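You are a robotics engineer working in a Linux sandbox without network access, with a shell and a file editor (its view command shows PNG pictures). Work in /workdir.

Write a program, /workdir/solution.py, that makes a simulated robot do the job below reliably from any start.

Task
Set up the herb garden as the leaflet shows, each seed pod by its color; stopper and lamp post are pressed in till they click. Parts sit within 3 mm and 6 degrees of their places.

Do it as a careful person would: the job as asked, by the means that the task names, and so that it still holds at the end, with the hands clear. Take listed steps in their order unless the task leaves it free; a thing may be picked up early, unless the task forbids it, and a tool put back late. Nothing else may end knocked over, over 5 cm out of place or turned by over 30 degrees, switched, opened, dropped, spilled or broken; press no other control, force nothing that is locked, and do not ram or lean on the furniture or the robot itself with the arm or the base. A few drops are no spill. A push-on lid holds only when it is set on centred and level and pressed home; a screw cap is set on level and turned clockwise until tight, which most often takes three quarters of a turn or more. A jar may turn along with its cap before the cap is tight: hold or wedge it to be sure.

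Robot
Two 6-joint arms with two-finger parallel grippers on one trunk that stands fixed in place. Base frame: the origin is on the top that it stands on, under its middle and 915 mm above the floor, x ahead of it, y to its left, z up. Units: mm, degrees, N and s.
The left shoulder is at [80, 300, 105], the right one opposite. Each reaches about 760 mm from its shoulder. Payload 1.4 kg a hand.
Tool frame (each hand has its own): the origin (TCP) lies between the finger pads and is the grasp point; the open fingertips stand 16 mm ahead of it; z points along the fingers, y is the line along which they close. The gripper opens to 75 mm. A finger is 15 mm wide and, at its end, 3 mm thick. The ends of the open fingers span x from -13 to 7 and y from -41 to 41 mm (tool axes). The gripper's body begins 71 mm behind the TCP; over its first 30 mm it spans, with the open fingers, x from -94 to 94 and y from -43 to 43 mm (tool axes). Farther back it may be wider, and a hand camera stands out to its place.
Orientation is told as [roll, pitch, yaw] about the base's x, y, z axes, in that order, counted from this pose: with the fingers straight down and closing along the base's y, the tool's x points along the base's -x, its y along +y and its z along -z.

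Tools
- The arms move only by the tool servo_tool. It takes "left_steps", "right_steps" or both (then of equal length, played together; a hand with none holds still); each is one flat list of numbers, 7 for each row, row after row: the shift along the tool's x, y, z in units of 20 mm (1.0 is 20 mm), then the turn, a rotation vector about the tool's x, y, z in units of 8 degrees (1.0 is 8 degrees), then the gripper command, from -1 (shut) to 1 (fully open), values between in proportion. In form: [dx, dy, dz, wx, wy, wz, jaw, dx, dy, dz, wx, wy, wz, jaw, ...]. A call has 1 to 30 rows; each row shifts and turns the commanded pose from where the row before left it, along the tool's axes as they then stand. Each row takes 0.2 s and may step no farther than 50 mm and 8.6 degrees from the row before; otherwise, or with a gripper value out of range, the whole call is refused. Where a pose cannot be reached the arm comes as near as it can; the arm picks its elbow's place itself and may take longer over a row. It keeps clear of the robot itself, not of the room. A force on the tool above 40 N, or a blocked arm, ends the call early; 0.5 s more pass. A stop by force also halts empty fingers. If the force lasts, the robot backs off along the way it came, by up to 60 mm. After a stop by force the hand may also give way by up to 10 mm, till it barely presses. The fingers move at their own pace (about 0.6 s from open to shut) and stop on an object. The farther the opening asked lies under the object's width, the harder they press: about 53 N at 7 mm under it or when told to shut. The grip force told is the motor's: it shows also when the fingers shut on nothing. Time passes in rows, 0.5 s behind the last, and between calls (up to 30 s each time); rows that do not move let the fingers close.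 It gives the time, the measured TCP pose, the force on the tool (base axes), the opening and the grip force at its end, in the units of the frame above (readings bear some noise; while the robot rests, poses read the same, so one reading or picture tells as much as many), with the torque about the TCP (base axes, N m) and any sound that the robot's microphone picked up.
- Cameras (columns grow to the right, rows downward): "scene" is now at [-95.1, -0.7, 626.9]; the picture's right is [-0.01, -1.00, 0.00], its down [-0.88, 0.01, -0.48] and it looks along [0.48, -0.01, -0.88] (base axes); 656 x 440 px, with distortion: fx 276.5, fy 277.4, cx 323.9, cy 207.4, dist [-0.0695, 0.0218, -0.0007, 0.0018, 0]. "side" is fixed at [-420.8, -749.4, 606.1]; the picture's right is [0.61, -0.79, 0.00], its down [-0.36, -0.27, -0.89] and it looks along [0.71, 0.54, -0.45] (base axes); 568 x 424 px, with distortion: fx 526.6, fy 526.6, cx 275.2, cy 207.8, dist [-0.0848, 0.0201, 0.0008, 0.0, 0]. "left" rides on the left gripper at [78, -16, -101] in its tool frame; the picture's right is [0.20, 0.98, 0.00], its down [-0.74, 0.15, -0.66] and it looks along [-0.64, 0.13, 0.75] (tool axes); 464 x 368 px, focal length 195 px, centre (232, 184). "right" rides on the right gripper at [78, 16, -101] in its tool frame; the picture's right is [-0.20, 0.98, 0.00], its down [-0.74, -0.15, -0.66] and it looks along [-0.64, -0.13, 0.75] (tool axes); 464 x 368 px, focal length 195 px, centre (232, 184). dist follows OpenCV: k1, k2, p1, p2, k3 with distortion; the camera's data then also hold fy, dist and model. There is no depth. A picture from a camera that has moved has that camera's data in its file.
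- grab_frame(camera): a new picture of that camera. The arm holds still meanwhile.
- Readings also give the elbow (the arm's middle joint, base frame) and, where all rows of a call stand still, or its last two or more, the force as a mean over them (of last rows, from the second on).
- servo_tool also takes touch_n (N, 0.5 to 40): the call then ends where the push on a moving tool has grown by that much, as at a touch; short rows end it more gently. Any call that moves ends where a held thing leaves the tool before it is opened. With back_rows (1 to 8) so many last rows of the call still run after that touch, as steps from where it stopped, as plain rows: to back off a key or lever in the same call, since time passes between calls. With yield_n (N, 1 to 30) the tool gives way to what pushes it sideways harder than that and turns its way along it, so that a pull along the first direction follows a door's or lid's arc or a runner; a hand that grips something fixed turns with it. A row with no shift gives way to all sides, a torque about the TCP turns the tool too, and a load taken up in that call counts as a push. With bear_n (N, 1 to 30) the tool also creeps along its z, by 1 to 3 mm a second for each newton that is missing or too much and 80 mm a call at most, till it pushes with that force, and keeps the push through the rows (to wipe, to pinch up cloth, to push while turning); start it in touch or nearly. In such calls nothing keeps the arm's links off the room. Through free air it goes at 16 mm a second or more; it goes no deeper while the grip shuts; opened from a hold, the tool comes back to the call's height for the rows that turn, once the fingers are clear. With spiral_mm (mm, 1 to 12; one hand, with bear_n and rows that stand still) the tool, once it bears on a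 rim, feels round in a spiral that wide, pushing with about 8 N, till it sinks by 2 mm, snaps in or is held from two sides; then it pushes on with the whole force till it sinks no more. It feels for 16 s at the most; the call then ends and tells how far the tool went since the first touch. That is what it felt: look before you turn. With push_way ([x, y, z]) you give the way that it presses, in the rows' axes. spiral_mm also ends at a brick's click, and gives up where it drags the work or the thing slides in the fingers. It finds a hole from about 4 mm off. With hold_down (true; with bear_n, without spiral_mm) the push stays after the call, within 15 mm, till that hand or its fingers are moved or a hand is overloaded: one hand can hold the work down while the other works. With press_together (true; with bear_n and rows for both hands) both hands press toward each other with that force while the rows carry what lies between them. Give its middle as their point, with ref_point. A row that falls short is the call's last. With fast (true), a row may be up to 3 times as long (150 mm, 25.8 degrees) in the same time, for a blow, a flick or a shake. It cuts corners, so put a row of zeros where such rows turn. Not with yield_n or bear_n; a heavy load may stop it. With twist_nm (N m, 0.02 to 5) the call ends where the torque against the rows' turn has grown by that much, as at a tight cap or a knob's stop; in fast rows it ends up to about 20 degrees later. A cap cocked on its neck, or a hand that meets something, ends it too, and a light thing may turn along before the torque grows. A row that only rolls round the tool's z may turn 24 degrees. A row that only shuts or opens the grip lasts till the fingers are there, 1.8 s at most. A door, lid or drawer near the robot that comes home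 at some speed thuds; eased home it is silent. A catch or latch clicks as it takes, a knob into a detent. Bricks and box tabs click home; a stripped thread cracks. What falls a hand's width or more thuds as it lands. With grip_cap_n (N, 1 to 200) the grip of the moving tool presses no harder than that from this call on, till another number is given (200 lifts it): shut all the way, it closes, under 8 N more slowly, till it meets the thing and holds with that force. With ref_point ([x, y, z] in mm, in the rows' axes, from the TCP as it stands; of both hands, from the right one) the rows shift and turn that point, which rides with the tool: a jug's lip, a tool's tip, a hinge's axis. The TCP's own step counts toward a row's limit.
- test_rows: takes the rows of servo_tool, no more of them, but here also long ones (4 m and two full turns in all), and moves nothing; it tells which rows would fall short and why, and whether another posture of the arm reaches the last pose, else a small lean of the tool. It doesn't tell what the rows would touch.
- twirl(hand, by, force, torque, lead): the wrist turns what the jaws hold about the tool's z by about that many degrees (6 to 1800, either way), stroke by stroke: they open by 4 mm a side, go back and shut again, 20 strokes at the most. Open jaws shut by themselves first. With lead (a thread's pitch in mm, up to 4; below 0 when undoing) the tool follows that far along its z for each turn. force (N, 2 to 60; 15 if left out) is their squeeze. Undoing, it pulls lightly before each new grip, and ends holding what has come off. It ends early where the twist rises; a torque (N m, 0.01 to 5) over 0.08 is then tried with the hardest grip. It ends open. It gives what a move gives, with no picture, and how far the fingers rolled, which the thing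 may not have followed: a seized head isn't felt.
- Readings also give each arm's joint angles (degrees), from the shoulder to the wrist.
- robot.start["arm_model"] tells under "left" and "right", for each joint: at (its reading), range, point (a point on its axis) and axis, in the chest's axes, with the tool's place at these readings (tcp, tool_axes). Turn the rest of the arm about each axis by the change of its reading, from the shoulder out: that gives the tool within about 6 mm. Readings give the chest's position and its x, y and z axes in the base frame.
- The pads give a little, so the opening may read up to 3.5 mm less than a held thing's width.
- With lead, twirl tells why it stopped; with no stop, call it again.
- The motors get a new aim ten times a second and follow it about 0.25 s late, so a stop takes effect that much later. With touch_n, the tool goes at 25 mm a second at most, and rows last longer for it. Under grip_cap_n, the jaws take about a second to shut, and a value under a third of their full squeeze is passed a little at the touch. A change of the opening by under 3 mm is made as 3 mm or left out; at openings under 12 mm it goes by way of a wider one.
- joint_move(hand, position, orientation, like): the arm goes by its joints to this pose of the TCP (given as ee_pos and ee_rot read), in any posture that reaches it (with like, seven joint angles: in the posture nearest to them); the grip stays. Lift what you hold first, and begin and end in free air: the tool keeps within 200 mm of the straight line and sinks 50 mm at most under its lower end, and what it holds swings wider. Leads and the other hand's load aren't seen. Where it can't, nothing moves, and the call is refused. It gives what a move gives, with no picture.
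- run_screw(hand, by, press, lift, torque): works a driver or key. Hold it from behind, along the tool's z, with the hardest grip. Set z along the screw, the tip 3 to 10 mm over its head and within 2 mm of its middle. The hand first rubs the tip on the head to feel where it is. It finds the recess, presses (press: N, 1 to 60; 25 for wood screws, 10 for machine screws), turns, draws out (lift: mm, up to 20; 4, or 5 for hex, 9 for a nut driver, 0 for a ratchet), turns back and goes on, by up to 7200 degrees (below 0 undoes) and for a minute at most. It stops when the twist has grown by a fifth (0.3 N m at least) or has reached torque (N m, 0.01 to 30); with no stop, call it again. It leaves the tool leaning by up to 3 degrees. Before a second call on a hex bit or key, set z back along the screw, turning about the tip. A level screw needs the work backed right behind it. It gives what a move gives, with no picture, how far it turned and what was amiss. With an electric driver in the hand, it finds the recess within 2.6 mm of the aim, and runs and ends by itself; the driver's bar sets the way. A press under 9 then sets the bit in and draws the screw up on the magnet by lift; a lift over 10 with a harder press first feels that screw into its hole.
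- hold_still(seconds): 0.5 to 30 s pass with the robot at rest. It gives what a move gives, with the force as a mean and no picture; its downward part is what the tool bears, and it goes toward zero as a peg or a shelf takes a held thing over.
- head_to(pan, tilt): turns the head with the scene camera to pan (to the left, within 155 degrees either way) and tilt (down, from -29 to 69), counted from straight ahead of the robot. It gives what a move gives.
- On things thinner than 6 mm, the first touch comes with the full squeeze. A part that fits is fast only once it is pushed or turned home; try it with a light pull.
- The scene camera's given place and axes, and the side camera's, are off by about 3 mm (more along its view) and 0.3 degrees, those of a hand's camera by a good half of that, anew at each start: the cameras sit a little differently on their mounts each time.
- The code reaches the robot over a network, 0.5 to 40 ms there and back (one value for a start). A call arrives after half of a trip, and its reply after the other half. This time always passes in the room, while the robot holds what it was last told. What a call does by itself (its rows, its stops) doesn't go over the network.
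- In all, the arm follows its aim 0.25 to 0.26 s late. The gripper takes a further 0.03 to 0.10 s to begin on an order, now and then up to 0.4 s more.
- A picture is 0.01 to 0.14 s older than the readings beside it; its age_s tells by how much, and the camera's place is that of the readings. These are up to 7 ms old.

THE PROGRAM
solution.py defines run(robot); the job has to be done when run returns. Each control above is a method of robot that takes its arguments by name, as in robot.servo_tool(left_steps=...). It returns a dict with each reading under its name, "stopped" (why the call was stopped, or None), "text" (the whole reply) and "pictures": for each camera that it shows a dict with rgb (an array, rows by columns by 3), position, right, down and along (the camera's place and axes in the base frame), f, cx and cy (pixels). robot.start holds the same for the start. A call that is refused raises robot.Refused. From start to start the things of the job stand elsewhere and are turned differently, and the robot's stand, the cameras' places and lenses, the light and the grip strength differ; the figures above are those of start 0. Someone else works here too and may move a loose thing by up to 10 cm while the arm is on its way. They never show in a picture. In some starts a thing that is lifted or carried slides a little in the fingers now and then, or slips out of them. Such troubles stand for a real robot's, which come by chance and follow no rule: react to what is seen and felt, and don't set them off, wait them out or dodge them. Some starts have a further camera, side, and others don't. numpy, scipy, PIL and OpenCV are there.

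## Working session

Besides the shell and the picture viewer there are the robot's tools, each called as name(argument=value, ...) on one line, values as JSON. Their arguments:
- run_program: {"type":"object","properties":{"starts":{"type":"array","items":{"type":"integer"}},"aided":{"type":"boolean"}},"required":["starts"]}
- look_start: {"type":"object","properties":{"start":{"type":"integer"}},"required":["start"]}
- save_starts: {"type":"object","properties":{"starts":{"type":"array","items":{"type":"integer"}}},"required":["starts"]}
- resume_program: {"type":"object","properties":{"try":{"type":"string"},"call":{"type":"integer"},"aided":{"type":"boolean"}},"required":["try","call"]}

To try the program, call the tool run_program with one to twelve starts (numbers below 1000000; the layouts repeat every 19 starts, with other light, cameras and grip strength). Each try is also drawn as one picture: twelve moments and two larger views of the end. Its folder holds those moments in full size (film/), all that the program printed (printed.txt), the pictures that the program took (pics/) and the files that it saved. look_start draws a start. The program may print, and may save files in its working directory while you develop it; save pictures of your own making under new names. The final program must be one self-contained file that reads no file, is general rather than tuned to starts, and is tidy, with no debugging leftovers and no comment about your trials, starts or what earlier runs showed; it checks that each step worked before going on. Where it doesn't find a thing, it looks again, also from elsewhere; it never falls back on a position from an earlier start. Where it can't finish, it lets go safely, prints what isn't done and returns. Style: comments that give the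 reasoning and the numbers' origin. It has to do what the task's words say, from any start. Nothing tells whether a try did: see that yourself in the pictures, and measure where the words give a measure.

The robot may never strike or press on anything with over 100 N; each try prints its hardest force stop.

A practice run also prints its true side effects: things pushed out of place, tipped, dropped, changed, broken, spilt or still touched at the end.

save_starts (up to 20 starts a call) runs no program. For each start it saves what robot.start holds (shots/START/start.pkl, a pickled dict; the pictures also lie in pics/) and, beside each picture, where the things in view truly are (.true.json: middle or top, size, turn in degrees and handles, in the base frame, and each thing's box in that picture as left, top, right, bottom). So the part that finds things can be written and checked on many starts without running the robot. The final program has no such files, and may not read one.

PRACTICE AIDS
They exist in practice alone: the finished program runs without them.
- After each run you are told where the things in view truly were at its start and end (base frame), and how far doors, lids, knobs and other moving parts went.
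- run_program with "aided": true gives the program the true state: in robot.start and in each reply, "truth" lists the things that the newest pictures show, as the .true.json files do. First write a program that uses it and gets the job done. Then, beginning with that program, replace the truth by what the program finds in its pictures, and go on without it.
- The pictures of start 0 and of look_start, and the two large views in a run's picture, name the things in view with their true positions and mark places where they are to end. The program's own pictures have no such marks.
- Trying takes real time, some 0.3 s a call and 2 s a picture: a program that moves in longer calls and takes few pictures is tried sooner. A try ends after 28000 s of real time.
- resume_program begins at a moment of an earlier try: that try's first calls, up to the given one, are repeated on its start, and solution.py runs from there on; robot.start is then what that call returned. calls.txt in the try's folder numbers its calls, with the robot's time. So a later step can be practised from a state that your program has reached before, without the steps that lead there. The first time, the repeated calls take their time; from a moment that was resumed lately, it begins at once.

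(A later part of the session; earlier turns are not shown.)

```bash
cd /workdir && cat src/d_world.py
```

```text
# ----------------------------------------------------------------- the world

def spreads(shift, height, tilt, yaw):
    return np.array([shift, shift, height, tilt, tilt, yaw], float)


SWAY = spreads(1.6, 1.6, .4, .4)  # the part of a hand's error that changes with the posture


class Node:
    """A frame whose pose within its parent is estimated: a thing, a hand or a camera."""

    def __init__(self, name, slot, parent, local):
        self.name, self.slot, self.parent, self.local = name, slot, parent, local
        self.blocks = SHAPES.get(name, [])
        self.round = name.split()[-1] in ('pod', 'dome', 'stopper', 'dipstick')
        self.located = False
        self.slack = None  # spreads and axes of a shift that may have happened unseen
        self.basis = np.eye(6)  # turns the node's six unknowns into a step of its pose

    def shift(self, step):
        self.local = self.local @ nudge(step)

    @property
    def pose(self):
        return self.local if self.parent is None else self.parent.pose @ self.local

    @property
    def place(self):
        return self.pose[:3, 3]

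    @property
    def lineage(self):
        return [self] + (self.parent.lineage if self.parent else [])

    @property
    def radius(self):
        return max(length(block.rim).max() for block in self.blocks)


class Joints(Node):
    """An arm's tool frame. Its six unknowns are the errors of the joints' readings."""

    def __init__(self, name, slot, parent, local):
        super().__init__(name, slot, parent, local)
        self.arm, self.errors, self.read = None, np.zeros(6), local

    def shift(self, step):
        self.errors = self.errors + step
        self.local, jacobian, _ = self.arm.forward(self.arm.joints + self.errors)
        self.basis = np.kron(np.eye(2), self.local[:3, :3].T) @ jacobian


class Estimate:
    """A Kalman filter over a tree of frames. Its state is a small step of each."""

    def __init__(self):
        self.nodes, self.covariance = [], np.zeros((0, 0))

    def add(self, name, parent=None, local=np.eye(4), spread=np.zeros(6), kind=Node):
        count = len(self.covariance)
        self.nodes.append(kind(name, slice(count, count + 6), parent, local))
        self.covariance = np.pad(self.covariance, (0, 6))
        self.loosen(self.nodes[-1], spread)
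        return self.nodes[-1]

    def loosen(self, node, spread, axes=np.eye(4)):
        """Admits that a node may have moved, along axes given in its own frame."""
        step = adjoint(axes) * spread
        self.covariance[node.slot, node.slot] += step @ step.T

    def fade(self, node, share):
        """Keeps only a share of what is known of a node's step from its parent."""
        node.local = nudge(share * six(node.local))
        self.covariance[node.slot] *= share
        self.covariance[:, node.slot] *= share

    def put(self, node, parent, local, spread):
        """Forgets a node's pose and begins anew."""
        self.fade(node, 0)
        node.parent, node.local, node.located = parent, local, True
        self.loosen(node, spread)

    def save(self):
        return self.covariance.copy(), [dict(vars(node)) for node in self.nodes]

    def restore(self, saved):
        self.covariance = saved[0].copy()
        for node, state in zip(self.nodes, saved[1]):
            vars(node).update(state)

    def relative(self, node, other):
        """How the state moves a node against another, in the node's own axes."""
        rows, back = np.zeros((6, len(self.covariance))), inv(node.pose)
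        for sign, chain in ((1, node.lineage), (-1, other.lineage if other else [])):
            for link in chain:
                rows[:, link.slot] += sign * adjoint(back @ link.pose) @ link.basis
        return rows

    def doubt(self, node, other):
        """The standard deviations of a node's pose against another."""
        rows = self.relative(node, other)
        return np.sqrt(np.diag(rows @ self.covariance @ rows.T).clip(0))

    def attach(self, node, parent):
        """From now on a node rides with another."""
        change = np.eye(len(self.covariance))
        change[node.slot] = self.relative(node, parent)
        self.covariance = change @ self.covariance @ change.T
        node.parent, node.local = parent, inv(parent.pose) @ node.pose if parent else node.pose

    def update(self, rows, noise, information, evidence):
        """Takes in evidence on rows @ state + noise, given in information form."""
        prior = rows @ self.covariance @ rows.T + noise
        gain = self.covariance @ rows.T @ inv(np.eye(len(rows)) + information @ prior)
        step = gain @ evidence
        self.covariance -= gain @ information @ rows @ self.covariance
        self.covariance = (self.covariance + self.covariance.T) / 2
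        for node in self.nodes:
            node.shift(step[node.slot])

    def constrain(self, node, other, mark, other_mark, spread):
        """Takes in that a frame marked on a node meets one marked on another, along its own axes."""
        information = np.diag(1 / np.square(spread))
        offset = six(inv(node.pose @ mark) @ other.pose @ other_mark)
        self.update(adjoint(inv(mark)) @ self.relative(node, other), np.zeros((6, 6)), information, information @ offset)


class World(Estimate):
    """Where the things, hands and cameras are, as far as the pictures have shown."""

    def __init__(self, start, arms):
        super().__init__()
        self.arms, self.random = arms, np.random.default_rng(0)
        self.told, self.cameras, self.hands, self.counter = {}, {}, {}, {}
        self.told['scene'] = self.add('told')
        # The cameras' errors are the ones that the robot's description gives.
        self.cameras['scene'] = self.add('camera', self.told['scene'], spread=spreads(2.5, 4, .3, .3))
        self.mounts = {}
        for side, arm in arms.items():
            self.hands[side] = self.add('hand', self.add_joints(arm), spread=SWAY)
            self.mounts[side] = inv(arm.read) @ View(start['pictures'][side]).told
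            self.cameras[side] = self.add('camera', self.hands[side], self.mounts[side], spreads(1.4, 2.2, .2, .2))
        self.things = [self.add(name) for name in [*SHAPES, *['dome'] * 4]]

    def add_joints(self, arm):
        """Adds an arm with its lasting errors, whose kinds and sizes were fitted to many pictures.

        It stands tipped back and sags at the shoulder. Each joint reads off by a constant,
        and a shift of the whole arm makes up for that where the TCP is straight ahead.
        """
        foot = frame(arm.pivots[0])
        stand = self.add('stand', None, foot @ frame(turn=(0, -1, 0)) @ inv(foot))
        joints = self.told[arm.side] = self.add('joints', stand, arm.pose, kind=Joints)
        joints.arm = arm
        joints.shift(np.array([0, .85, .15, 0, 0, 0]))
        ahead = hand_pose((400, arm.pivots[0, 1], 110), 0, 0)
        errors = np.zeros((len(self.covariance), 6))
        errors[joints.slot] = np.diag([.6, .3, .4, 2.8, 2, 3.2])
        errors[stand.slot][:3] = -arm.forward(arm.solve(ahead)[0])[1][:3] @ errors[joints.slot]
        self.covariance += errors @ errors.T
        self.loosen(stand, spreads(2.5, 2, .35, .1), frame(ahead[:3, 3]))
        return joints

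    def __getitem__(self, name):
        return next(thing for thing in self.things if thing.name == name)

    @property
    def known(self):
        return [thing for thing in self.things if thing.located]

    def riders(self, thing):
        """A thing and all that has been put into it."""
        return [other for other in self.known if thing in other.lineage]

    def follow_arms(self):
        """Takes over the arms' readings. A hand's error drifts as the arm travels."""
        for side, arm in self.arms.items():
            way = six(inv(self.told[side].read) @ arm.pose)
            self.told[side].read = arm.pose
            self.told[side].shift(0)
            share = np.exp(-(length(way[:3]) + 4 * length(way[3:])) / 400)
            self.fade(self.hands[side], share)
            self.loosen(self.hands[side], SWAY * np.sqrt(1 - share ** 2))

    def joints_for(self, side, poses):
        """The joint angles to be read when a hand truly has these poses, and the misses."""
        arm, told = self.arms[side], self.told[side]
        true, miss = arm.solve(inv(told.parent.pose) @ poses @ inv(self.hands[side].local), spare=-3)
        read, further = arm.solve(arm.forward(true - told.errors)[0])
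        return read, miss + further

    def hand_at(self, side, joints):
        """Where a hand truly is at these joint angles."""
        told = self.told[side]
        return told.parent.pose @ self.arms[side].forward(joints + told.errors)[0] @ self.hands[side].local

    def open(self, camera, picture):
        """Makes a view of a picture, and notes where its camera was."""
        view = View(picture)
        view.camera, view.name = self.cameras[camera], camera
        if camera == 'scene':
            self.told[camera].local = view.told
            self.loosen(view.camera, spreads(.2, .2, .03, .03))
        else:
            self.arms[camera].settle(view.told @ inv(self.mounts[camera]))
        self.follow_arms()
        bare = np.mgrid[0:450:15, -600:600:15, :1].reshape(3, -1).T.astype(float)
        for thing in self.known:
            bare = bare[thing.blocks[0].distance(at(inv(thing.pose), bare)) > 15]
        bare = at(inv(view.camera.pose), bare)
        bare = bare[in_sight(view, self.screens(view), bare)]
        if len(bare) > 60 or camera not in self.counter:
            self.counter[camera] = np.median(view.image[view.lookup(view.pixels(bare))], 0)
        view.counter = self.counter[camera]
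        return view

    def robot_hulls(self, side, joints=None):
        """Corners of the convex pieces of an arm, as it stands or at these joint angles."""
        arm = self.arms[side]
        joints = arm.joints if joints is None else joints
        hand, pivots = self.hand_at(side, joints), arm.forward(joints)[2]
        ball = unit(np.array([way for way in itertools.product((-1., 0, 1), repeat=3) if any(way)]))
        links = [np.vstack([pivots[a] + radius * ball, pivots[b] + radius * ball])
                 for a, b, radius in ((0, 2, 55), (2, 3, 45), (3, 5, 45))]
        return [at(hand, hull) for hull in hand_hulls(arm.width, side)] + links

    def screens(self, view, apart=None):
        """What may hide things in a view, as planes in the camera's frame."""
        eye, found = view.camera.pose, []
        for side in self.arms:
            for hull in self.robot_hulls(side):
                planes = ConvexHull(at(inv(eye), hull)).equations * (1, 1, 1, -1)
                planes[:, 3] += 2  # the hull's own edge must not be taken for a thing's
                if (planes[:, 3] < 0).any():  # else the camera is inside it
                    found.append((planes, 0))
        for thing in self.known:
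            pose = inv(eye) @ thing.pose
            for block in thing.blocks:
                if block.solid and thing is not apart:
                    normals = block.planes[:, :3] @ pose[:3, :3].T
                    found.append((np.c_[normals, block.planes[:, 3] + normals @ pose[:3, 3]], 1.5 + 2 * block.bevel))
        return found

    def outline(self, view, thing):
        return Outline(view, thing.blocks, inv(view.camera.pose) @ thing.pose, self.screens(view, thing))

    def observe(self, view):
        """Fits all things in a view: first the well known ones together, then the others singly."""
        tank = self['tank']
        loose = [thing for thing in self.known if thing.slack or self.doubt(thing, tank)[:2].max() > 3]
        settled = [thing for thing in self.known if thing not in loose]
        self.weigh(view, settled, self.hands.get(view.name, view.camera), (3 * SWAY, np.eye(4)))
        for thing in sorted(loose, key=lambda thing: -thing.radius):
            self.weigh(view, [thing], thing, thing.slack)

    def weigh(self, view, things, node, slack):
        """Fits things, and lets a node be farther off than thought if they then fit clearly better."""
        before = self.save()
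        self.align(view, things)
        score, fits, plain = view.score(*things), dict(view.fits), self.save()
        if slack and any(thing in fits for thing in things):
            self.restore(before)
            self.loosen(node, *slack)
            if not self.align(view, things) or view.score(*things) < score + .06:
                self.restore(plain)
                view.fits = fits
            note('      weigh', node.name, '%.2f -> %.2f' % (score, view.score(*things))) if view.fits is not fits else 0

    def align(self, view, things, again=True):
        """Fits the outlines of things to a view's edges, learns from it and tells whether they fit."""
        outlines = {thing: self.outline(view, thing) for thing in things}
        outlines = {thing: line for thing, line in outlines.items() if line.weights.sum() > max(5, line.whole / 10)}
        if not outlines:
            return False
        poses = [inv(view.camera.pose) @ thing.pose for thing in outlines]
        lines = list(outlines.values())
        # Each thing has seven unknowns: a step of its pose, and how far its edges seem
        # to lie outside it, as blur and glare make them do. A fit is never perfect, so
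        # each view adds an error of its own, of about a tenth of a pixel.
        rows = np.vstack([np.pad(self.relative(thing, view.camera), ((0, 1), (0, 0))) for thing in outlines])
        noise = np.diag(np.concatenate([[*[.08 + .1 * pose[2, 3] / view.focal[0]] * 3, .1, .1, .1, .25]
                                        for pose in poses]) ** 2)
        prior = rows @ self.covariance @ rows.T + noise
        steps = self.guess(view, lines, prior)
        moved = max(length(line.motion @ step[:6]).mean() for line, step in zip(lines, steps))
        for width in (1.8, 1.2, .8):
            information, evidence = np.zeros_like(prior), np.zeros_like(steps)
            matches = []
            for line, pose, step in zip(lines, poses, steps):
                line.place(pose @ nudge(step[:6]))
                slope = np.c_[(line.normals[:, None] @ line.motion)[:, 0], np.ones(len(line.points))]
                places, strengths = view.crossings(line, round(2 * width) + 1)
                matches.append((slope, places + (slope[:, :6] @ step[:6])[:, None], strengths))
            for _ in range(4):
                for i, (line, (slope, places, strengths)) in enumerate(zip(lines, matches)):
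                    misses = places - (slope @ steps[i])[:, None]
                    pull = strengths / (1 + (misses / width) ** 2) ** 2
                    best = np.arange(len(pull)), pull.argmax(1)
                    weights = line.weights * pull[best]
                    # An edge is placed to 0.3 pixels, but a long one no better than 40 points.
                    weights *= min(1, 40 / max(weights.sum(), 1)) / .3 ** 2
                    information[7 * i:7 * i + 7, 7 * i:7 * i + 7] = slope.T @ (weights[:, None] * slope)
                    evidence[i] = slope.T @ (weights * places[best])
                steps = (prior @ np.linalg.solve(np.eye(len(prior)) + information @ prior, evidence.ravel())).reshape(-1, 7)
        fits = {thing: (np.average(view.edginess(line, line.pixels, 1), weights=line.weights), line.weights.sum())
                for thing, line in outlines.items()}
        view.fits.update(fits)
        if not view.confirms(*things):
            return False  # any few that seem to fit do so by chance
        trusted = np.repeat([score > FAINT for score, _ in fits.values()], 7)
        covariance = self.covariance.copy()
        self.update(rows, noise, information * trusted, evidence.ravel() * trusted)
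        if again and moved > 3:
            # What hides what has changed with so long a step: fit once more from here.
            self.covariance = covariance
            return self.align(view, things, again=False)
        return True

    def guess(self, view, lines, prior):
        """The steps that put outlines roughly on their edges, found by trying many."""
        sizes, ways = np.linalg.eigh(prior)
        root = ways * np.sqrt(sizes.clip(0))
        stride = 1 + sum(len(line.points) for line in lines) // 400
        motions = [line.motion @ root[7 * i:7 * i + 6] for i, line in enumerate(lines)]
        # Only the few ways that shift pixels noticeably need to be tried.
        flow = np.concatenate(motions).reshape(-1, len(root))
        shifts, ways = np.linalg.eigh(flow.T @ flow / len(flow) * 2)
        ways = ways[:, shifts > .4 ** 2][:, -6:]
        if not ways.size:
            return np.zeros((len(lines), 7))
        reach = np.sqrt(shifts[-ways.shape[1]:])
        tries = self.random.normal(size=(int(np.clip(150 * np.prod(reach.clip(1)), 150, 2500)), len(reach))) * 1.3
        tries[0] = 0
        for blur in (3, 2, 1, 1):
            if blur == 1 or reach[-1] > blur:
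                score = -(tries ** 2).sum(1) / 2
                total = sum(line.weights.sum() for line in lines)
                for line, motion in zip(lines, motions):
                    pixels = line.pixels + np.moveaxis(motion @ ways @ tries.T, -1, 0)
                    score += view.likeness(line, pixels, blur) @ line.weights * min(1, 30 / total)
                best = tries[np.argsort(-score)[:8]]
                jitter = self.random.normal(size=(30, *best.shape)) * np.minimum(.6 * blur / reach, .5)
                tries = np.vstack([best, *(best + jitter)])
        return (root @ ways @ best[0]).reshape(-1, 7)

    def support(self, places):
        """The height at which a loose thing stands at each of these places."""
        heights = np.zeros(len(places))
        for name, height in (('mat', TRAY_TOP), ('board', TRAY_TOP)):
            tray = self[name]
            if tray.located:
                heights[tray.blocks[0].distance(at(inv(tray.pose), np.c_[places[:, :2], 3 + 0 * heights])) < 0] = height
        return heights

    def search(self, view, thing, centre, reach, yaw=0, swing=90):
        """The likeliest upright pose of a thing within reach of a place, and its score."""
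        back = inv(view.camera.pose)
        scale = length(at(back, centre)) / view.focal[0]  # mm a pixel
        coarse = int(np.clip(thing.radius / scale / 10, 1, 5))
        step = 1.6 * coarse * scale
        turn = 0 if thing.round else min(np.degrees(step / thing.radius), 12)
        grid = np.arange(-reach, reach, step)
        tries = np.array(list(itertools.product(grid, grid, np.arange(-swing, swing, turn) if turn else [0])))
        tries = tries[length(tries[:, :2]) < reach] + (*centre[:2], yaw)
        jitter = np.array([step, step, turn]) / 2
        others = [other for other in self.known if thing not in other.lineage and other.name not in BESIDE
                  and other.parent not in self.hands.values()]
        for blur in (coarse, (coarse + 1) // 2, 1, 1):
            feet = np.c_[tries[:, :2], self.support(tries) * (thing.name not in ('mat', 'board'))]
            keep = (feet[:, 0] > 100) & (feet[:, 0] < BACK + 20) & view.shows(at(back, feet))
            for other in others:
                keep &= other.blocks[0].distance(at(inv(other.pose), feet) * (1, 1, 0) + (0, 0, other.blocks[0].top)) > 6
            tries, feet = tries[keep], feet[keep]
            if not len(tries):
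                return None, 0
            # An outline changes slowly with the pose, so tries that lie near share one.
            scores = np.zeros(len(tries))
            _, groups = np.unique(np.round(tries / (.25 * scale * view.focal[0], .25 * scale * view.focal[0], 20)), axis=0, return_inverse=True)
            for group in range(groups.max() + 1):
                chosen = np.flatnonzero(groups == group)
                middle = back @ flat(*feet[chosen].mean(0), tries[chosen, 2].mean())
                line = Outline(view, thing.blocks, middle)
                line.keep(slice(None, None, 1 + len(line.points) // (60 if blur > 1 else 150)))
                line.place(middle)
                spin = np.exp(1j * np.radians(tries[chosen, 2:])) * (line.points[:, 0] + 1j * line.points[:, 1])
                points = at(back, np.stack(np.broadcast_arrays(spin.real, spin.imag, line.points[:, 2]), -1) + feet[chosen, None])
                scores[chosen] = view.likeness(line, view.pixels(points), blur) * view.shows(points) @ line.weights / line.weights.sum()
            order = np.argsort(-scores)[:25]
            found = flat(*feet[order[0]], tries[order[0], 2]), scores[order[0]]
            tries = np.vstack([tries[order], *(tries[order] + self.random.normal(size=(25, len(order), 3)) * jitter)])
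            jitter = jitter / 2
        return found


FAINT, CLEAR = .25, .35
BESIDE = ('mat', 'board')
```

```bash
cd /workdir && cat src/e_arm.py src/f_gardener.py; cat dev/hook.py
```

```text
# ---------------------------------------------------------------------- arms

class Trouble(Exception):
    """Something did not work out."""


class Arm:
    """One arm's kinematics and motions, in terms of the angles that it reads.

    Each joint is a spring that drags its link against dry friction, so a link stays
    put while its command is within a band round it. The figures were measured by
    pressing on the counter and by watching small steps with the hand's camera.
    """

    JOINTS = [0, 1, 3, 4, 5, 6]  # the third of the seven told joints does not exist
    STIFFNESS = np.radians([80, 80, 80, 10, 10, 10])  # N m a degree
    BACKLASH = np.array([.15, 0, 0, 0, .1, .1])  # gravity takes it out of the three others

    def __init__(self, robot, side):
        self.robot, self.side = robot, side
        model = robot.start['arm_model'][side]
        chest = from_axes(robot.start['chest position'], robot.start['chest axes'])
        self.zero = np.array(model['at'])[self.JOINTS]
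        self.limits = np.array(model['range'])[self.JOINTS].T
        self.axes = unit(np.array(model['axis'])[self.JOINTS]) @ chest[:3, :3].T
        self.pivots = at(chest, np.array(model['point'])[self.JOINTS])
        self.tool = chest @ from_axes(model['tcp'], model['tool_axes'])
        self.twists = np.zeros((6, 4, 4))
        for twist, axis, pivot in zip(self.twists, self.axes, self.pivots):
            twist[:3] = np.c_[skew(axis), np.cross(pivot, axis)]
        self.joints, self.clicked = self.zero, False
        self.holding = 0  # the width of what the fingers hold
        self.take(robot.start)
        self.aim = self.read  # the commanded pose, which the rows step on from
        self.astray = False  # after a stop, it is only surely known once synced in free air
        self.jaw, self.push = 1., np.zeros(6)
        # The friction bands' middles and half widths are kept up to date as it moves.
        self.middle, self.band = np.zeros(6), np.array([.45, .9, .8, .7, .8, .55])

    def take(self, reply):
        """Notes the readings of a reply."""
        turn = Rotation.from_euler('xyz', reply[self.side + '_ee_rot'], degrees=True)
        self.settle(frame(reply[self.side + '_ee_pos'], turn.as_rotvec(degrees=True)) @ HAND_DOWN)
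        self.width = reply[self.side + '_width']
        self.clicked |= 'snap' in reply['text'] or 'click' in reply['text']
        self.force = np.array(reply.get(self.side + '_mean force', reply[self.side + '_contact_force']))

    def settle(self, read):
        """Notes the read pose. The motors' angles follow from it finer than they are told."""
        motors = self.solve(read, spare=None)[0]
        self.joints = np.clip(self.joints, motors - self.BACKLASH, motors + self.BACKLASH)
        self.read, self.pose = read, self.forward(self.joints)[0]

    def forward(self, joints):
        """Tool poses, Jacobians and pivots for one set or a stack of joint angles."""
        angle = np.radians(joints - self.zero)[..., None, None]
        turns = np.eye(4) + np.sin(angle) * self.twists + (1 - np.cos(angle)) * (self.twists @ self.twists)
        links = np.stack(list(itertools.accumulate(np.moveaxis(turns, -3, 0), np.matmul)), -3)
        pose = links[..., 5, :, :] @ self.tool
        axes = (links[..., :3, :3] @ self.axes[..., None])[..., 0]
        pivots = (links[..., :3, :3] @ self.pivots[..., None])[..., 0] + links[..., :3, 3]
        shifts = np.radians(np.cross(axes, pose[..., None, :3, 3] - pivots))
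        return pose, np.swapaxes(np.concatenate([shifts, axes], -1), -1, -2), pivots

    def solve(self, poses, spare=2.5):
        """Joint angles for one pose or a stack, and by how much they miss (mm + degrees).

        Each joint keeps spare degrees from its limit, where the place is kept and the
        orientation gives way. Without spare, the posture next to the present one is meant.
        """
        goals = poses.reshape(-1, 4, 4)
        joints = np.tile(self.joints, (len(goals), 1))
        if spare is not None:
            # Start from the elbow-up posture that is turned toward the goal.
            wrists = at(goals, at(inv(self.tool), self.pivots[5])) - self.pivots[0]
            bearing = np.degrees(np.arctan2(wrists[:, 1], wrists[:, 0]))
            heading = np.degrees(np.arctan2(-goals[:, 0, 1], goals[:, 1, 1]))
            joints[:] = [0, 15, 70, 55, 90, 0]
            joints[:, 0] = bearing * self.axes[0, 2]
            joints[:, 5] = np.clip(wrap(bearing - heading), -100, 100) * (self.axes[5] @ self.tool[:3, 2])
        low, high = (-360, 360) if spare is None else self.limits + [[spare], [-spare]]
        weight = np.array([1, 1, 1, .5, .5, .5])
        for _ in range(40):
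            pose, jacobian, _ = self.forward(joints)
            error = six(goals @ inv(pose))
            error[:, :3] = goals[:, :3, 3] - pose[:, :3, 3]
            step = np.zeros_like(joints)
            for _ in range(2):
                free = ~((joints <= low) & (step < 0) | (joints >= high) & (step > 0))
                rows = jacobian * weight[:, None] * free[:, None]
                normal = rows.swapaxes(1, 2) @ rows + 1e-3 * np.eye(6)
                step = np.linalg.solve(normal, rows.swapaxes(1, 2) @ (error * weight)[..., None])[..., 0]
            joints = np.clip(joints + step * 15 / np.maximum(abs(step).max(1), 15)[:, None], low, high)
            if abs(step).max() < .003:
                break
        miss = length(error[:, :3]) + length(error[:, 3:])
        return joints.reshape(poses.shape[:-2] + (6,)), miss.reshape(poses.shape[:-2])

    def sweep(self, start, end):
        """Joint angles from one posture to another, easing in and out."""
        way = self.forward(np.linspace(start, end, 9))[0]
        steps = six(inv(way[:-1]) @ way[1:])
        count = int(max(length(steps[:, :3]).sum() / 25, length(steps[:, 3:]).sum() / 4.5)) + 2
        share = (1 - np.cos(np.linspace(0, np.pi, count + 1)[1:, None])) / 2
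        return start + share * (end - start)

    def follow(self, path, push=None):
        """Moves through joint angles, leading each joint by its friction.

        A joint that is not to move is commanded to the middle of its band, where the
        command's jitter cannot shift it. With push, the springs are wound up as well.
        """
        way, anchor, orders = np.zeros(6), self.joints, []
        for joints in path:
            moved = abs(joints - anchor) > .1
            way, anchor = np.where(moved, np.sign(joints - anchor), way), np.where(moved, joints, anchor)
            orders.append(joints + self.middle + way * self.band)
        if push is not None:
            orders = orders + np.linspace(self.push, push + np.zeros(6), len(path) + 1)[1:]
        self.push = np.zeros(6) + (0 if push is None else push)
        driven = abs(path[-1] - [self.joints, *path][-4:][0]) > .4
        self.joints = path[-1] - way  # so that the links end trailing their motors
        arrived = self.command(self.forward(np.array(orders))[0])
        if push is None and arrived:
            short = np.clip(path[-1] - self.joints, -.6, .6) * driven
            self.middle = np.clip(self.middle + .3 * short, -1.5, 1.5)
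            self.band = np.clip(self.band + .2 * way * short, .2, 2)
        return arrived

    def wind_up(self, point, force):
        """How far the commands must lead the joints for a force at a point of the tool."""
        pose, jacobian, _ = self.forward(self.joints)
        wrench = np.r_[np.degrees(force), np.cross(pose[:3, :3] @ point, force)] / 1000
        return jacobian.T @ wrench / self.STIFFNESS

    def command(self, poses, **options):
        """Sends the commanded pose through these poses. Returns whether nothing stopped it."""
        rows, aim = [], self.aim
        for pose in [*poses, poses[-1], poses[-1]]:  # two still rows let the arm come to rest
            # A row may step 50 mm and 8.6 degrees at most.
            way = six(inv(aim) @ pose)
            for left in range(int(max(length(way[:3]) / 48, length(way[3:]) / 8.3)) + 1, 0, -1):
                step = np.round(six(inv(aim) @ pose) / left, 6)
                aim = aim @ nudge(step)
                rows.append([*step[:3] / 20, *step[3:] / 8, self.jaw])
        for first in range(0, len(rows), 30):
            steps = np.ravel(rows[first:first + 30]).tolist()
            reply = self.robot.servo_tool(**{self.side + '_steps': steps}, **options)
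            self.take(reply)
            self.aim, stopped = aim, reply['stopped'] or 'out of reach' in reply['text']
            if stopped:
                self.sync()
                self.astray = True
                break
        if self.holding and self.width < self.holding - 5:
            self.holding = 0
            raise Trouble('it slipped out of the fingers')
        return not stopped

    def sync(self):
        """Sets the commanded pose to the read one, where it is not known."""
        self.aim, self.astray = self.read, False
        turn = Rotation.from_matrix((self.aim @ HAND_DOWN)[:3, :3]).as_euler('xyz', degrees=True)
        try:
            self.take(self.robot.joint_move(hand=self.side, position=self.aim[:3, 3].tolist(), orientation=turn.tolist()))
        except self.robot.Refused as refusal:
            print('The', self.side, 'arm goes on from where it is:', refusal)

    def grip(self, opening, **options):
        """Moves the fingers toward an opening in mm, with the arm relaxed."""
        relaxed = self.forward(self.joints + self.middle)[0]
        self.push = np.zeros(6)
        self.command([relaxed])
        self.set_jaw(opening)
        self.holding = 0
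        self.command([relaxed], **options)

    def set_jaw(self, opening):
        """The opening that the fingers take up during the next motion."""
        self.jaw = float(np.clip(opening / 37.5 - 1, -1, 1))


# ------------------------------------------------------- seeing and moving


def edge_points(corners, spacing=9):
    """Points along the edges of a convex hull."""
    pairs = {tuple(sorted(pair)) for face in ConvexHull(corners).simplices for pair in itertools.combinations(face, 2)}
    return np.vstack([np.linspace(corners[a], corners[b], int(length(corners[a] - corners[b]) / spacing) + 2)
                      for a, b in sorted(pairs)])


class Gardener:
    """The robot's eyes and hands, in terms of where things truly are."""

    def __init__(self, robot):
        self.robot = robot
        self.arms = {side: Arm(robot, side) for side in SIGN}
        self.world = World(robot.start, self.arms)
        self.done = []

    def look(self, camera):
        """Takes a picture and learns from it."""
        view = self.world.open(camera, self.robot.grab_frame(camera=camera)['pictures'][camera])
        self.world.observe(view)
        return view

    def face(self, point):
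        """Turns the head toward a point."""
        way = point - self.world.cameras['scene'].place * UP
        self.robot.head_to(pan=float(np.clip(np.degrees(np.arctan2(way[1], way[0] + 150)), -60, 60)), tilt=52)

    def spot(self, view, thing, centre, reach):
        """Searches a view for a thing that stands loose. Returns whether it is found."""
        world, thing.located = self.world, False
        pose, score = world.search(view, thing, np.array(centre, float), reach)
        note('   spot', thing.name, '%.2f' % score, six(pose) if pose is not None else None)
        if score > CLEAR:
            if thing.round:  # its turn does not show, but it is laid out square to its tray
                pose = flat(*pose[:3, 3], yaw_of(world['board' if pose[1, 3] < 0 else 'mat'].pose))
            world.put(thing, None, pose, spreads(4, .3, .1, 0 if thing.round else 4))
            thing.located = world.align(view, world.riders(thing))
        return thing.located

    def survey(self):
        """Finds what can be seen from above, with the arms out of the way."""
        world = self.world
        for side, arm in self.arms.items():
            arm.sync()
            self.park(side)
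        for side, tray in (('left', world['mat']), ('right', world['board'])):
            self.robot.head_to(pan=24 * SIGN[side], tilt=52)
            view = self.look('scene')
            if not world['tank'].located:
                self.spot(view, world['tank'], (300, 0, 0), 300)
            self.spot(view, tray, (300, 380 * SIGN[side], 0), 300)
            names = [step.part for step in STEPS if step.side == side]
            for thing in sorted(world.things, key=lambda thing: -thing.radius):
                if thing.name in STANDS and thing.name in names:
                    world.put(thing, tray, flat(*STANDS[thing.name], TRAY_TOP), spreads(.5, .3, .5, 0 if thing.round else 1))
                elif thing.name in names:
                    self.spot(view, thing, tray.place, 220)
        self.robot.head_to(pan=0, tilt=52)

    def sightings(self, side, thing, near):
        """Looks for a thing from one place after another, pausing whenever it seems found."""
        if self.spot(self.look(side), thing, near, 130):
            yield
        self.park(side)
        self.face(near)
        if self.spot(self.look('scene'), thing, near, 250):
            yield
        for shift in ((0, 0, 0), (0, 90, 0), (0, -90, 0), (-90, 0, 0), (90, 0, 0)):
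            self.watch(side, near * (1, 1, 0) + shift, 250, 60)
            if self.spot(self.look(side), thing, near, 250):
                yield
        raise Trouble('the %s cannot be found' % thing.name)

    def hand(self, side):
        self.world.follow_arms()
        return self.world.hands[side].pose

    def held(self, side):
        return [thing for thing in self.world.known if thing.parent is self.world.hands[side]]

    def body(self, side, opening):
        """Points all over a hand and what it holds, in the tool frame."""
        points = [edge_points(hull) for hull in hand_hulls(opening, side)]
        for thing in self.held(side):
            points += [at(thing.local, block.rim[::2] + height * UP) for block in thing.blocks
                       for height in np.linspace(block.bottom, block.top, 2 + int((block.top - block.bottom) / 30))]
        return np.vstack(points)

    def clearance(self, poses, points, apart=(), hulls=()):
        """How far points that ride on each of these poses stay from things and convex hulls."""
        points = at(poses, points)
        room = points[..., 2].min(-1) - TRAY_TOP
        for thing in self.world.known:
            if thing not in apart and thing.parent not in self.world.hands.values():
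                local = at(inv(thing.pose), points)
                for block in thing.blocks:
                    if block.solid:
                        room = np.minimum(room, block.distance(local).min(-1))
        for hull in hulls:
            planes = ConvexHull(hull).equations
            room = np.minimum(room, (points @ planes[:, :3].T + planes[:, 3]).max(-1).min(-1) - 15)
        return room

    def line(self, side, start, end, step):
        """Joint angles that take a hand along a straight line, without its start."""
        way = six(inv(start) @ end)
        count = int(max(length(way[:3]) / step, length(way[3:]) / min(step, 4))) + 1
        return self.world.joints_for(side, np.array([start @ nudge(way * (i + 1) / count) for i in range(count)]))[0]

    def glide(self, side, goals, step, push=None):
        """Moves a hand straight through some poses, by so many mm a row."""
        poses = [self.hand(side), *goals]
        self.arms[side].follow(np.vstack([self.line(side, a, b, step) for a, b in zip(poses, poses[1:])]), push)
        note('   glide', six(inv(goals[-1]) @ self.hand(side)), self.arms[side].force)

    def travel(self, side, goal):
        """Takes a hand up, across and down to a pose, as low as is safe."""
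        arm, start = self.arms[side], self.hand(side)
        points, hulls, plans = self.body(side, arm.width)[::2], self.world.robot_hulls(OTHER[side]), []
        for height in (0, 120, 150, 180, 220, 260, 300, 340, 380):
            up = self.line(side, start, raised(start, max(height - start[2, 3], 0)), 15)
            above = raised(goal, max(height - goal[2, 3], 0))
            across = arm.sweep(up[-1], self.world.joints_for(side, above)[0])
            room = self.clearance(self.world.hand_at(side, across), points, hulls=hulls).min()
            plans.append((min(room, 18), -height, np.vstack([up, across, self.line(side, above, goal, 12)])))
            if room > 18:
                break
        room, height, path = max(plans, key=lambda plan: plan[:2])
        arrived = arm.follow(path)
        note('   travel', side, goal[:3, 3], 'room %.0f at %.0f' % (room, -height), six(inv(goal) @ self.hand(side)))
        if arm.astray:
            arm.sync()
        if not arrived:
            raise Trouble('the arm was stopped on its way')

    def strain(self, side, poses):
        """A cost for poses that an arm reaches badly: out of reach, near a joint's limit or near its own foot."""
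        arm = self.arms[side]
        joints, miss = self.world.joints_for(side, poses)
        spare = np.minimum(*(abs(joints - limit) for limit in arm.limits)).min(-1)
        # By test_rows, the robot keeps the hand's camera 80 mm from the column under the shoulder.
        read, _, pivots = arm.forward(joints)
        camera = at(read, self.world.mounts[side][:3, 3]) - pivots[..., 1, :]
        crowding = (88 - np.hypot(length(camera[..., :2]), camera[..., 2].clip(0))).clip(0)
        return miss * 5 + (8 - spare).clip(0) + (joints[..., 5] / 50) ** 2 + crowding ** 2 / 4

    def watch(self, side, point, distance, dip, hulls=()):
        """Brings a hand to where its camera sees a point from about this far, looking down by dip."""
        draw = functools.partial(self.world.random.uniform, size=400)
        out = point - self.arms[side].pivots[0]
        headings = np.degrees(np.arctan2(out[1], out[0])) + draw(-15, 50) * -SIGN[side]
        # The fingers hide what lies over 25 degrees from the tool's z, except to their sides.
        aside = draw(-.5, .5)
        sights = unit(np.c_[-draw(.1, .45) - 2 * (abs(aside) - .3).clip(0) * draw(0, 2), aside, 1 + 0 * aside])
        ranges = distance * draw(1, 2)
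        targets = self.world.mounts[side][:3, 3] + sights * ranges[:, None]
        poses = np.array([hand_pose(point, heading, lean) @ frame(-target)
                          for heading, lean, target in zip(headings, draw(10, 55), targets)])
        points = self.body(side, self.arms[side].width)[::3]
        room = self.clearance(poses, points, hulls=[*hulls, *self.world.robot_hulls(OTHER[side])])
        costs = self.strain(side, poses) + (30 - room).clip(0) + (at(poses, points)[..., 0].max(1) - BACK).clip(0) + ranges / 20
        costs += abs(np.degrees(np.arcsin((at(poses, self.world.mounts[side][:3, 3]) - point)[:, 2] / ranges)) - dip) / 3
        note('   watch cost %.1f room %.0f range %.0f' % (costs.min(), room[costs.argmin()], ranges[costs.argmin()]))
        self.travel(side, poses[costs.argmin()])

    def around(self, side, bearing, radius):
        """A pose high over everything, at a bearing outward from an arm's shoulder."""
        turn = flat(*self.arms[side].pivots[0, :2], yaw=bearing * SIGN[side])
        return turn @ hand_pose((radius, 0, 300), 0, 40)

    def bearing(self, side):
        out = self.hand(side)[:3, 3] - self.arms[side].pivots[0]
        return np.degrees(np.arctan2(out[1], out[0])) * SIGN[side]

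    def park(self, side):
        """Swings an arm out to its side, where it hides nothing from the head's camera."""
        arm = self.arms[side]
        if self.bearing(side) < 95:
            self.travel(side, self.around(side, max(self.bearing(side), 0), 300))
        stops = [arm.joints, *arm.solve(np.array([self.around(side, 105, 300), self.around(side, 105, 430)]))[0]]
        arm.follow(np.vstack([arm.sweep(a, b) for a, b in zip(stops, stops[1:])]))


# ---- development hook (not part of the final program)
import io as _io, zlib as _zl, pickle as _pickle, time as _time, os as _os, traceback as _tb
np.set_printoptions(precision=1, suppress=True, linewidth=170)
_out = None
def note(*a):
    print(*a, file=_out, flush=True)
class _Pk(_pickle.Pickler):
    def persistent_id(s, o):
        if o is REC: return 'robot'
        if isinstance(o, type) and o.__name__ in globals() and globals()[o.__name__] is o and o.__module__ == Gardener.__module__: return 'c:' + o.__name__
        if isinstance(o, Node) and 0: return None
        if type(o) is list and len(o) and type(o[0]) is Block: return 's:' + next(k for k, v in SHAPES.items() if v is o)
    def reducer_override(s, o):
        if type(o).__module__ == Gardener.__module__ and type(o).__name__ in ('Gardener', 'Arm', 'World', 'Node', 'Joints', 'Thing'):
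            return object.__new__, (type(o),), o.__dict__
        return NotImplemented
class _Un(_pickle.Unpickler):
    def persistent_load(s, p): return REC if p == 'robot' else globals()[p[2:]] if p[0] == 'c' else SHAPES[p[2:]]
def checkpoint(g, tag=None):
    n = BASE + REC.n
    try:
        with open('state_%d.pkl' % n, 'wb') as f: _Pk(f).dump(g)
    except Exception as e: note('no checkpoint', e)
    note('## call', n, 't %.0f' % (_time.time() - T0))
    if STOP is not None and len(g.done) >= STOP: raise SystemExit
class _Rec:
    def __init__(s, robot):
        s.r = robot; s.start = robot.start; s.Refused = robot.Refused; s.n = 0; s.truth = None
    def __getattr__(s, name):
        def call(**k):
            s.n += 1
            r = getattr(s.r, name)(**k); s.last = r
            if name == 'grab_frame': s.truth = r.get('truth'); s.tn = s.n
            extra = [l for l in r['text'].split('\n') if not l.startswith(('t:', 'left_', 'right_', 'chest', 'head pan', 'left joints', 'right joints')) and l]
            if extra and name != 'grab_frame': note('      text:', ' | '.join(extra)[:400])
            return r
        return call
_look = Gardener.look
def _seen(g, camera, *a, **k):
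    n = BASE + REC.n + 1; _os.makedirs('lk', exist_ok=True)
    b = _io.BytesIO(); _Pk(b).dump(g)
    v = _look(g, camera, *a, **k)
    p = dict(REC.last['pictures'][camera]); p['rgb'] = cv2.imencode('.jpg', p['rgb'], [cv2.IMWRITE_JPEG_QUALITY, 96, cv2.IMWRITE_JPEG_SAMPLING_FACTOR, cv2.IMWRITE_JPEG_SAMPLING_FACTOR_444])[1]
    px = np.vstack([np.zeros((0, 2))] + [g.world.outline(v, t).pixels for t in g.world.known]).astype(np.float32)
    with open('lk/%d.pkl' % n, 'wb') as f: _pickle.dump((_zl.compress(b.getvalue(), 3), camera, p, REC.truth, px), f)
    REC.view = v
    note('   look %d %s' % (n, camera), ' '.join('%s %.2f' % (t.name.split()[0], s) for t, (s, w) in v.fits.items() if s < .25 and w > 25 or t.parent in g.world.hands.values()), '| all %.2f' % (sum(s * w for s, w in v.fits.values()) / max(1, sum(w for s, w in v.fits.values()))))
    return v
Gardener.look = _seen
_run = run
def run(robot):
    global _out, REC, T0, BASE
    _out = open('out.txt', 'w'); REC = _Rec(robot); T0 = _time.time(); c = _time.process_time(); BASE = 0
    try:
        if RESUME:
            BASE = int(RESUME.split('_')[-1][:-4]); g = _Un(open(RESUME, 'rb')).load()
            globals().get('FIX', id)(g)
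            work(g)
        else: _run(REC)
    except SystemExit: pass
    except Exception: note(_tb.format_exc()); print(_tb.format_exc()[-400:])
    finally: print('calls', REC.n, 'real %.0f cpu %.0f' % (_time.time() - T0, _time.process_time() - c))

def _show(e, tag):
    extra = ''
    if REC.truth and REC.n == REC.tn:
        t = [x for x in REC.truth if e.part.name.split()[-1] in x['name']]
        t = min(t, key=lambda x: length(np.array(x['centre']) - e.part.place), default=None)
        if t: extra = 'TRUE %s z%d t%d y%d' % (t['centre'][:2], t['foot_top_z'][0], t['tilt'], t['yaw'] + 90)
    if tag in ('released', 'UNSEEN'): extra += ' sc%.2f' % REC.view.score(e.part)
    note('  ', tag, e.offset, e.arm.force, extra)
Errand.show = _show
```

```bash
cd /workdir && sed -n '/== deck/,$p' runs/030_start8/out.txt | cut -c1-170 | head -60
```

```text
== deck tank
   turn -14 by 22 cost 4.2 from 50.8
   plan cost 0.2 lean 18 back 0 turn 0 spin 0
   travel left [328.7 143.5 138.5] room 18 at 0 [ 0.3 -1.9 -1.1  0.1 -0.2  0. ]
   look 41 left  | all 0.62
   glide [-2.3 -0.8  0.7  0.3 -0.5 -0.1] [-0.9 -0.7  2.6]
   look 43 left  | all 0.60
   glide [-2.2 -0.1  1.2 -0.  -0.2 -0.1] [0.8 1.1 2.1]
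   glide [-0.1 -0.1  1.5 -0.   0.1  0. ] [ 3.7 -1.6  0.8]
   width 8.9
   look 48 left  | all 0.58
   turn -14 by 20 cost 3.6 from 47.2
   glide [-0.2 -0.2 -0.   0.4 -0.2  2.1] [ 3.6 -1.4  1.2]
   glide [-1.2  0.7 -0.7  0.  -0.1 -0.1] [-0.3 -1.1 -2.9]
   look 53 left  | all 0.56
   turned [-0.  0.  0. -0.  0.  0.] [-0.3 -1.1 -2.9] TRUE [308.0, 32.0] z0 t0 y2
   plan cost 4.9 lean 3 back 8 turn 0 spin 0
   travel left [246.1 338.1  93.7] room 18 at 120 [ 0.2 -0.   2.8  0.5  0.3 -0.2]
   look 55 left  | all 0.57
   glide [ 0.2 -0.4  2.1 -0.2  0.5 -0.6] [-0.1  1.5  2.2]
   look 57 left  | all 0.59
   glide [ 0.3 -0.7  0.1  0.1  0.1 -0.5] [0.1 0.1 1.9]
   width 11.8
   look 61 left  | all 0.60
   in hand [-0.3 -0.1 -0.2 -0.1  0.   0.2]
   glide [ 1.  -0.2  1.1  0.   0.2 -0.1] [ 0.1 -0.1 -3.8]
   look 63 left deck 0.66 | all 0.65
   travel left [310.9  32.1 123.3] room 18 at 120 [-1.5  0.8 -1.7  0.  -0.7 -0.5]
   look 65 left deck 0.55 | all 0.55
   look 66 left deck 0.55 | all 0.56
   spot tank 0.13 [382.2 -56.6   0.    0.    0.   69.1]
   travel left [360. 300. 300.] room 18 at 0 [ 8.6 -1.3  0.5  0.1  1.8 -0.2]
   look 71 scene  | all 0.62
   spot tank 0.71 [299.1  33.8   0.    0.    0.    2.3]
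   travel left [310.7  36.  122.8] room 18 at 300 [-3.3 -0.2 -1.2  0.3 -0.8  0.3]
      weigh deck 0.09 -> 0.33
   look 75 left deck 0.57 | all 0.57
   watch cost 14.4 room 31 range 260
   travel left [286.2  38.5 151.8] room 18 at 150 [-0.3  0.2  5.2  0.1  1.  -0.3]
   look 77 left deck 0.60 | all 0.61
   spot tank 0.20 [ 352.5 -229.2    0.     0.     0.   -22.9]
   watch cost 14.4 room 79 range 257
   travel left [237.7  86.  142.1] room 18 at 0 [ 3.6 -0.4  2.2  0.3  0.3  0. ]
   look 79 left deck 0.66 | all 0.60
   spot tank 0.28 [ 209.1 -212.9    0.     0.     0.    -0. ]
   watch cost 13.3 room 43 range 250
   travel left [315.9  -8.1 130.5] room 18 at 0 [ 0.3  0.   1.3  0.2  0.1 -0. ]
   look 81 left deck 0.61 | all 0.60
   spot tank 0.23 [ 278.8 -165.4    0.     0.     0.    74. ]
   watch cost 13.5 room 78 range 257
   travel left [164.9  45.7 147.2] room 18 at 0 [-1.2  0.5  2.5  0.2  0.1 -0.2]
   look 83 left deck 0.64 | all 0.63
   spot tank 0.18 [293.7  17.4   0.    0.    0.    8.9]
   watch cost 17.0 room 45 range 253
   travel left [307.7  53.7 122.1] room 18 at 0 [ -0.3 -13.5  -7.    2.2  -0.2  -2.1]
   look 85 left deck 0.62 | all 0.62
   spot tank 0.18 [ 228.8 -189.2    0.     0.     0.    -0.4]
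!! TROUBLE the tank cannot be found
   travel left [249.  338.   70.6] room 18 at 150 [-4.7  2.9  3.7 -0.5  0.  -0.6]
   look 88 left deck 0.65 | all 0.64
```

```bash
cd /workdir && sed -n '/== deck/,$p' runs/030_start3/out.txt | cut -c1-170 | head -90
```

```text
== deck tank
   turn 10 by -2 cost 3.4 from 4.2
   plan cost 5.2 lean 3 back 8 turn 0 spin 0
   travel left [244.6 358.8  93.7] room 18 at 120 [-3.9 -0.3  0.3 -0.1 -0.5 -0.1]
   look 41 left  | all 0.56
   glide [-1.6  0.4  1.   0.3  0.1 -0.2] [ 0.2 -0.7  2.3]
   look 43 left  | all 0.57
   glide [-1.1  0.9  1.1  0.2  0.1 -0.3] [-0.2  0.8  2.3]
   width 11.5
   look 47 left  | all 0.60
   in hand [ 1.1 -0.  -1.2 -0.2  0.2  0.1]
   glide [-1.6  0.6  1.   0.1  0.2 -0. ] [ 0.2  0.4 -4. ]
   look 49 left deck 0.65 | all 0.64
   travel left [324.5  42.5 122.3] room 18 at 120 [-2.5  2.9 -2.8  0.1 -0.4  0. ]
   look 51 left deck 0.54 | all 0.55
   look 52 left deck 0.54 | all 0.55
   spot tank 0.19 [405.1 -34.5   0.    0.    0.   75.3]
   travel left [360. 300. 300.] room 18 at 0 [ 8.4  0.2  0.6  0.3  1.8 -0.3]
   look 57 scene  | all 0.61
   spot tank 0.69 [309.8  38.1   0.    0.    0.    9.4]
   travel left [324.4  42.6 122.3] room 18 at 300 [-3.  -0.2 -0.  -0.1 -0.6  0.1]
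      weigh deck 0.09 -> 0.30
   look 61 left deck 0.54 | all 0.54
   watch cost 14.9 room 28 range 257
   travel left [281.9  35.7 151.3] room 18 at 150 [ 4.1  0.1  4.3  0.4  1.3 -0.2]
   look 63 left deck 0.62 | all 0.57
   spot tank 0.19 [ 381.8 -198.8    0.     0.     0.   -48.1]
   watch cost 13.6 room 93 range 264
   travel left [282.1 139.2 151.9] room 18 at 0 [ 2.2  0.8  1.7  0.4 -0.1 -0.3]
   look 65 left deck 0.61 | all 0.61
   spot tank 0.32 [ 388.4 -126.3    0.     0.     0.   -75.4]
   watch cost 13.8 room 56 range 270
   travel left [286.6 -31.  161.6] room 18 at 0 [ 0.7 -2.  -0.7  0.4  0.  -0. ]
   look 67 left deck 0.64 | all 0.58
   spot tank 0.20 [433.1 -24.1   0.    0.    0.    0.4]
   watch cost 13.7 room 93 range 258
   travel left [184.7  13.4 153.8] room 18 at 0 [ 0.2  0.2  0.3 -0.  -0.1  0.2]
   look 69 left deck 0.66 | all 0.59
   spot tank 0.23 [435.6 100.4   0.    0.    0.   22.6]
   watch cost 16.2 room 69 range 281
   travel left [323.8  21.  158.4] room 18 at 0 [-0.3  0.8  0.8 -0.1 -0.1 -0. ]
   look 71 left deck 0.62 | all 0.59
   spot tank 0.21 [ 372.1 -205.     0.     0.     0.    -2.3]
!! TROUBLE the tank cannot be found
   travel left [247.6 359.1  70. ] room 18 at 120 [-5.8 -0.2  3.8 -0.3 -0.8  0. ]
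   look 73 left deck 0.65 | all 0.64
   glide [-3.9 -0.2 -0.8 -0.1 -0.5  0.1] [ 0.7 -1.2  3.1]
   glide [-2.7  0.9 -2.  -0.2 -0.6  0. ] [ 0.5 -0.  -2.9]
   plan cost 3.7 lean 3 back 0 turn 0 spin 0
   travel left [239.7 359.4  93.3] room 18 at 0 [-0.6  0.1 -0.2 -0.1 -0.1  0.1]
   look 79 left  | all 0.56
   glide [ 0.1  0.2 -0.2 -0.2 -0.   0.1] [ 0.4 -0.8  2.2]
   look 81 left  | all 0.58
   glide [ 0.3 -0.6  0.6  0.1 -0.   0. ] [ 0.2 -0.6  2.2]
   width 11.5
   look 85 left  | all 0.61
   in hand [-0.4 -0.  -1.2 -0.1  0.1  0. ]
   glide [-1.2  0.5  1.2 -0.1 -0.2 -0. ] [-0.5  0.2 -4.2]
   look 87 left deck 0.65 | all 0.65
   travel left [315.9  40.7 122.7] room 18 at 120 [-0.6  2.5 -1.3  0.1 -0.3 -0.4]
   look 89 left deck 0.55 | all 0.55
   look 90 left deck 0.55 | all 0.55
   spot tank 0.18 [403.2 -36.9   0.    0.    0.   75.9]
   travel left [360. 300. 300.] room 18 at 0 [ 5.9 -0.6  1.2  0.2  1.7  0.1]
   look 95 scene  | all 0.61
   spot tank 0.69 [309.8  37.5   0.    0.    0.    9.6]
   travel left [315.4  40.9 122.8] room 18 at 300 [-2.3  0.4 -0.5  0.1 -0.6  0.5]
      weigh deck -0.06 -> 0.31
   look 99 left deck 0.55 | all 0.56
   hover [-0.8  6.2 26.2  1.8 -0.3 -0.4] [ 3.5 -2.8  0.9] TRUE [307.0, 41.0] z89 t2 y9
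   glide [-2.3 -0.3 -1.   0.3 -0.6  0. ] [-6.   4.4 -4.5]
   look 101 left deck 0.53 | all 0.54
   seen [ 0.1  1.8 23.5  1.6  2.6 -0.2] [-6.   4.4 -4.5] TRUE [309.0, 37.0] z86 t3 y10
   glide [-0.9 -1.4  0.1 -0.  -0.3 -0.1] [ 5.  -3.4  0.8]
   touch [-1.9  1.6 13.   2.   2.9  0.1] [ 5.  -3.4  0.8] 
   glide [-0.1  1.6  2.2 -0.4  0.2  0.2] [ 4.  -3.9  0.4]
   down [-3.1  4.9 10.7  2.4  3.4 -0.2] [ 4.  -3.9  0.4] 
   glide [-2.1 -0.5 -1.7  0.1 -0.7 -0.4] [-6.9  6.3 -4.2]
   slid [ 2.5 -0.7 13.8  1.9  2.5  0.4] [-6.9  6.3 -4.2] 
   glide [-2.9 -0.4  2.2  0.  -0.3 -0.3] [ 5.5 -3.5  1.5]
   righted [ 3.1 -0.5  0.  -0.  -0.3  0.3] [ 5.5 -3.5  1.5] 
   glide [-1.5  0.1  0.5 -0.1  0.  -0.2] [ 5.8 -3.4  1. ]
   sunk [ 1.5  0.2 -0.5  0.1  0.   0.2] [ 5.8 -3.4  1. ] 
   look 107 left deck 0.67 | all 0.66
   IN [-0.1 -1.  -0.4  0.3  0.3 -0.1] [ 5.8 -3.4  1. ] TRUE [309.0, 36.0] z66 t0 y10
   look 108 left deck 0.68 | all 0.66
   seated [-0.  -1.  -0.5  0.3  0.3 -0.1] [ 5.8 -3.4  1. ] TRUE [309.0, 36.0] z66 t0 y10
   glide [ 0.1  0.2 -2.2  0.2 -0.2 -0. ] [-4.8  3.6 -3.3]
   look 112 left  | all 0.64
   released [-0.3 -0.8  0.4  0.1  0.4 -0.1] [-4.8  3.6 -3.3] TRUE [309.0, 36.0] z66 t0 y10 sc0.44
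```

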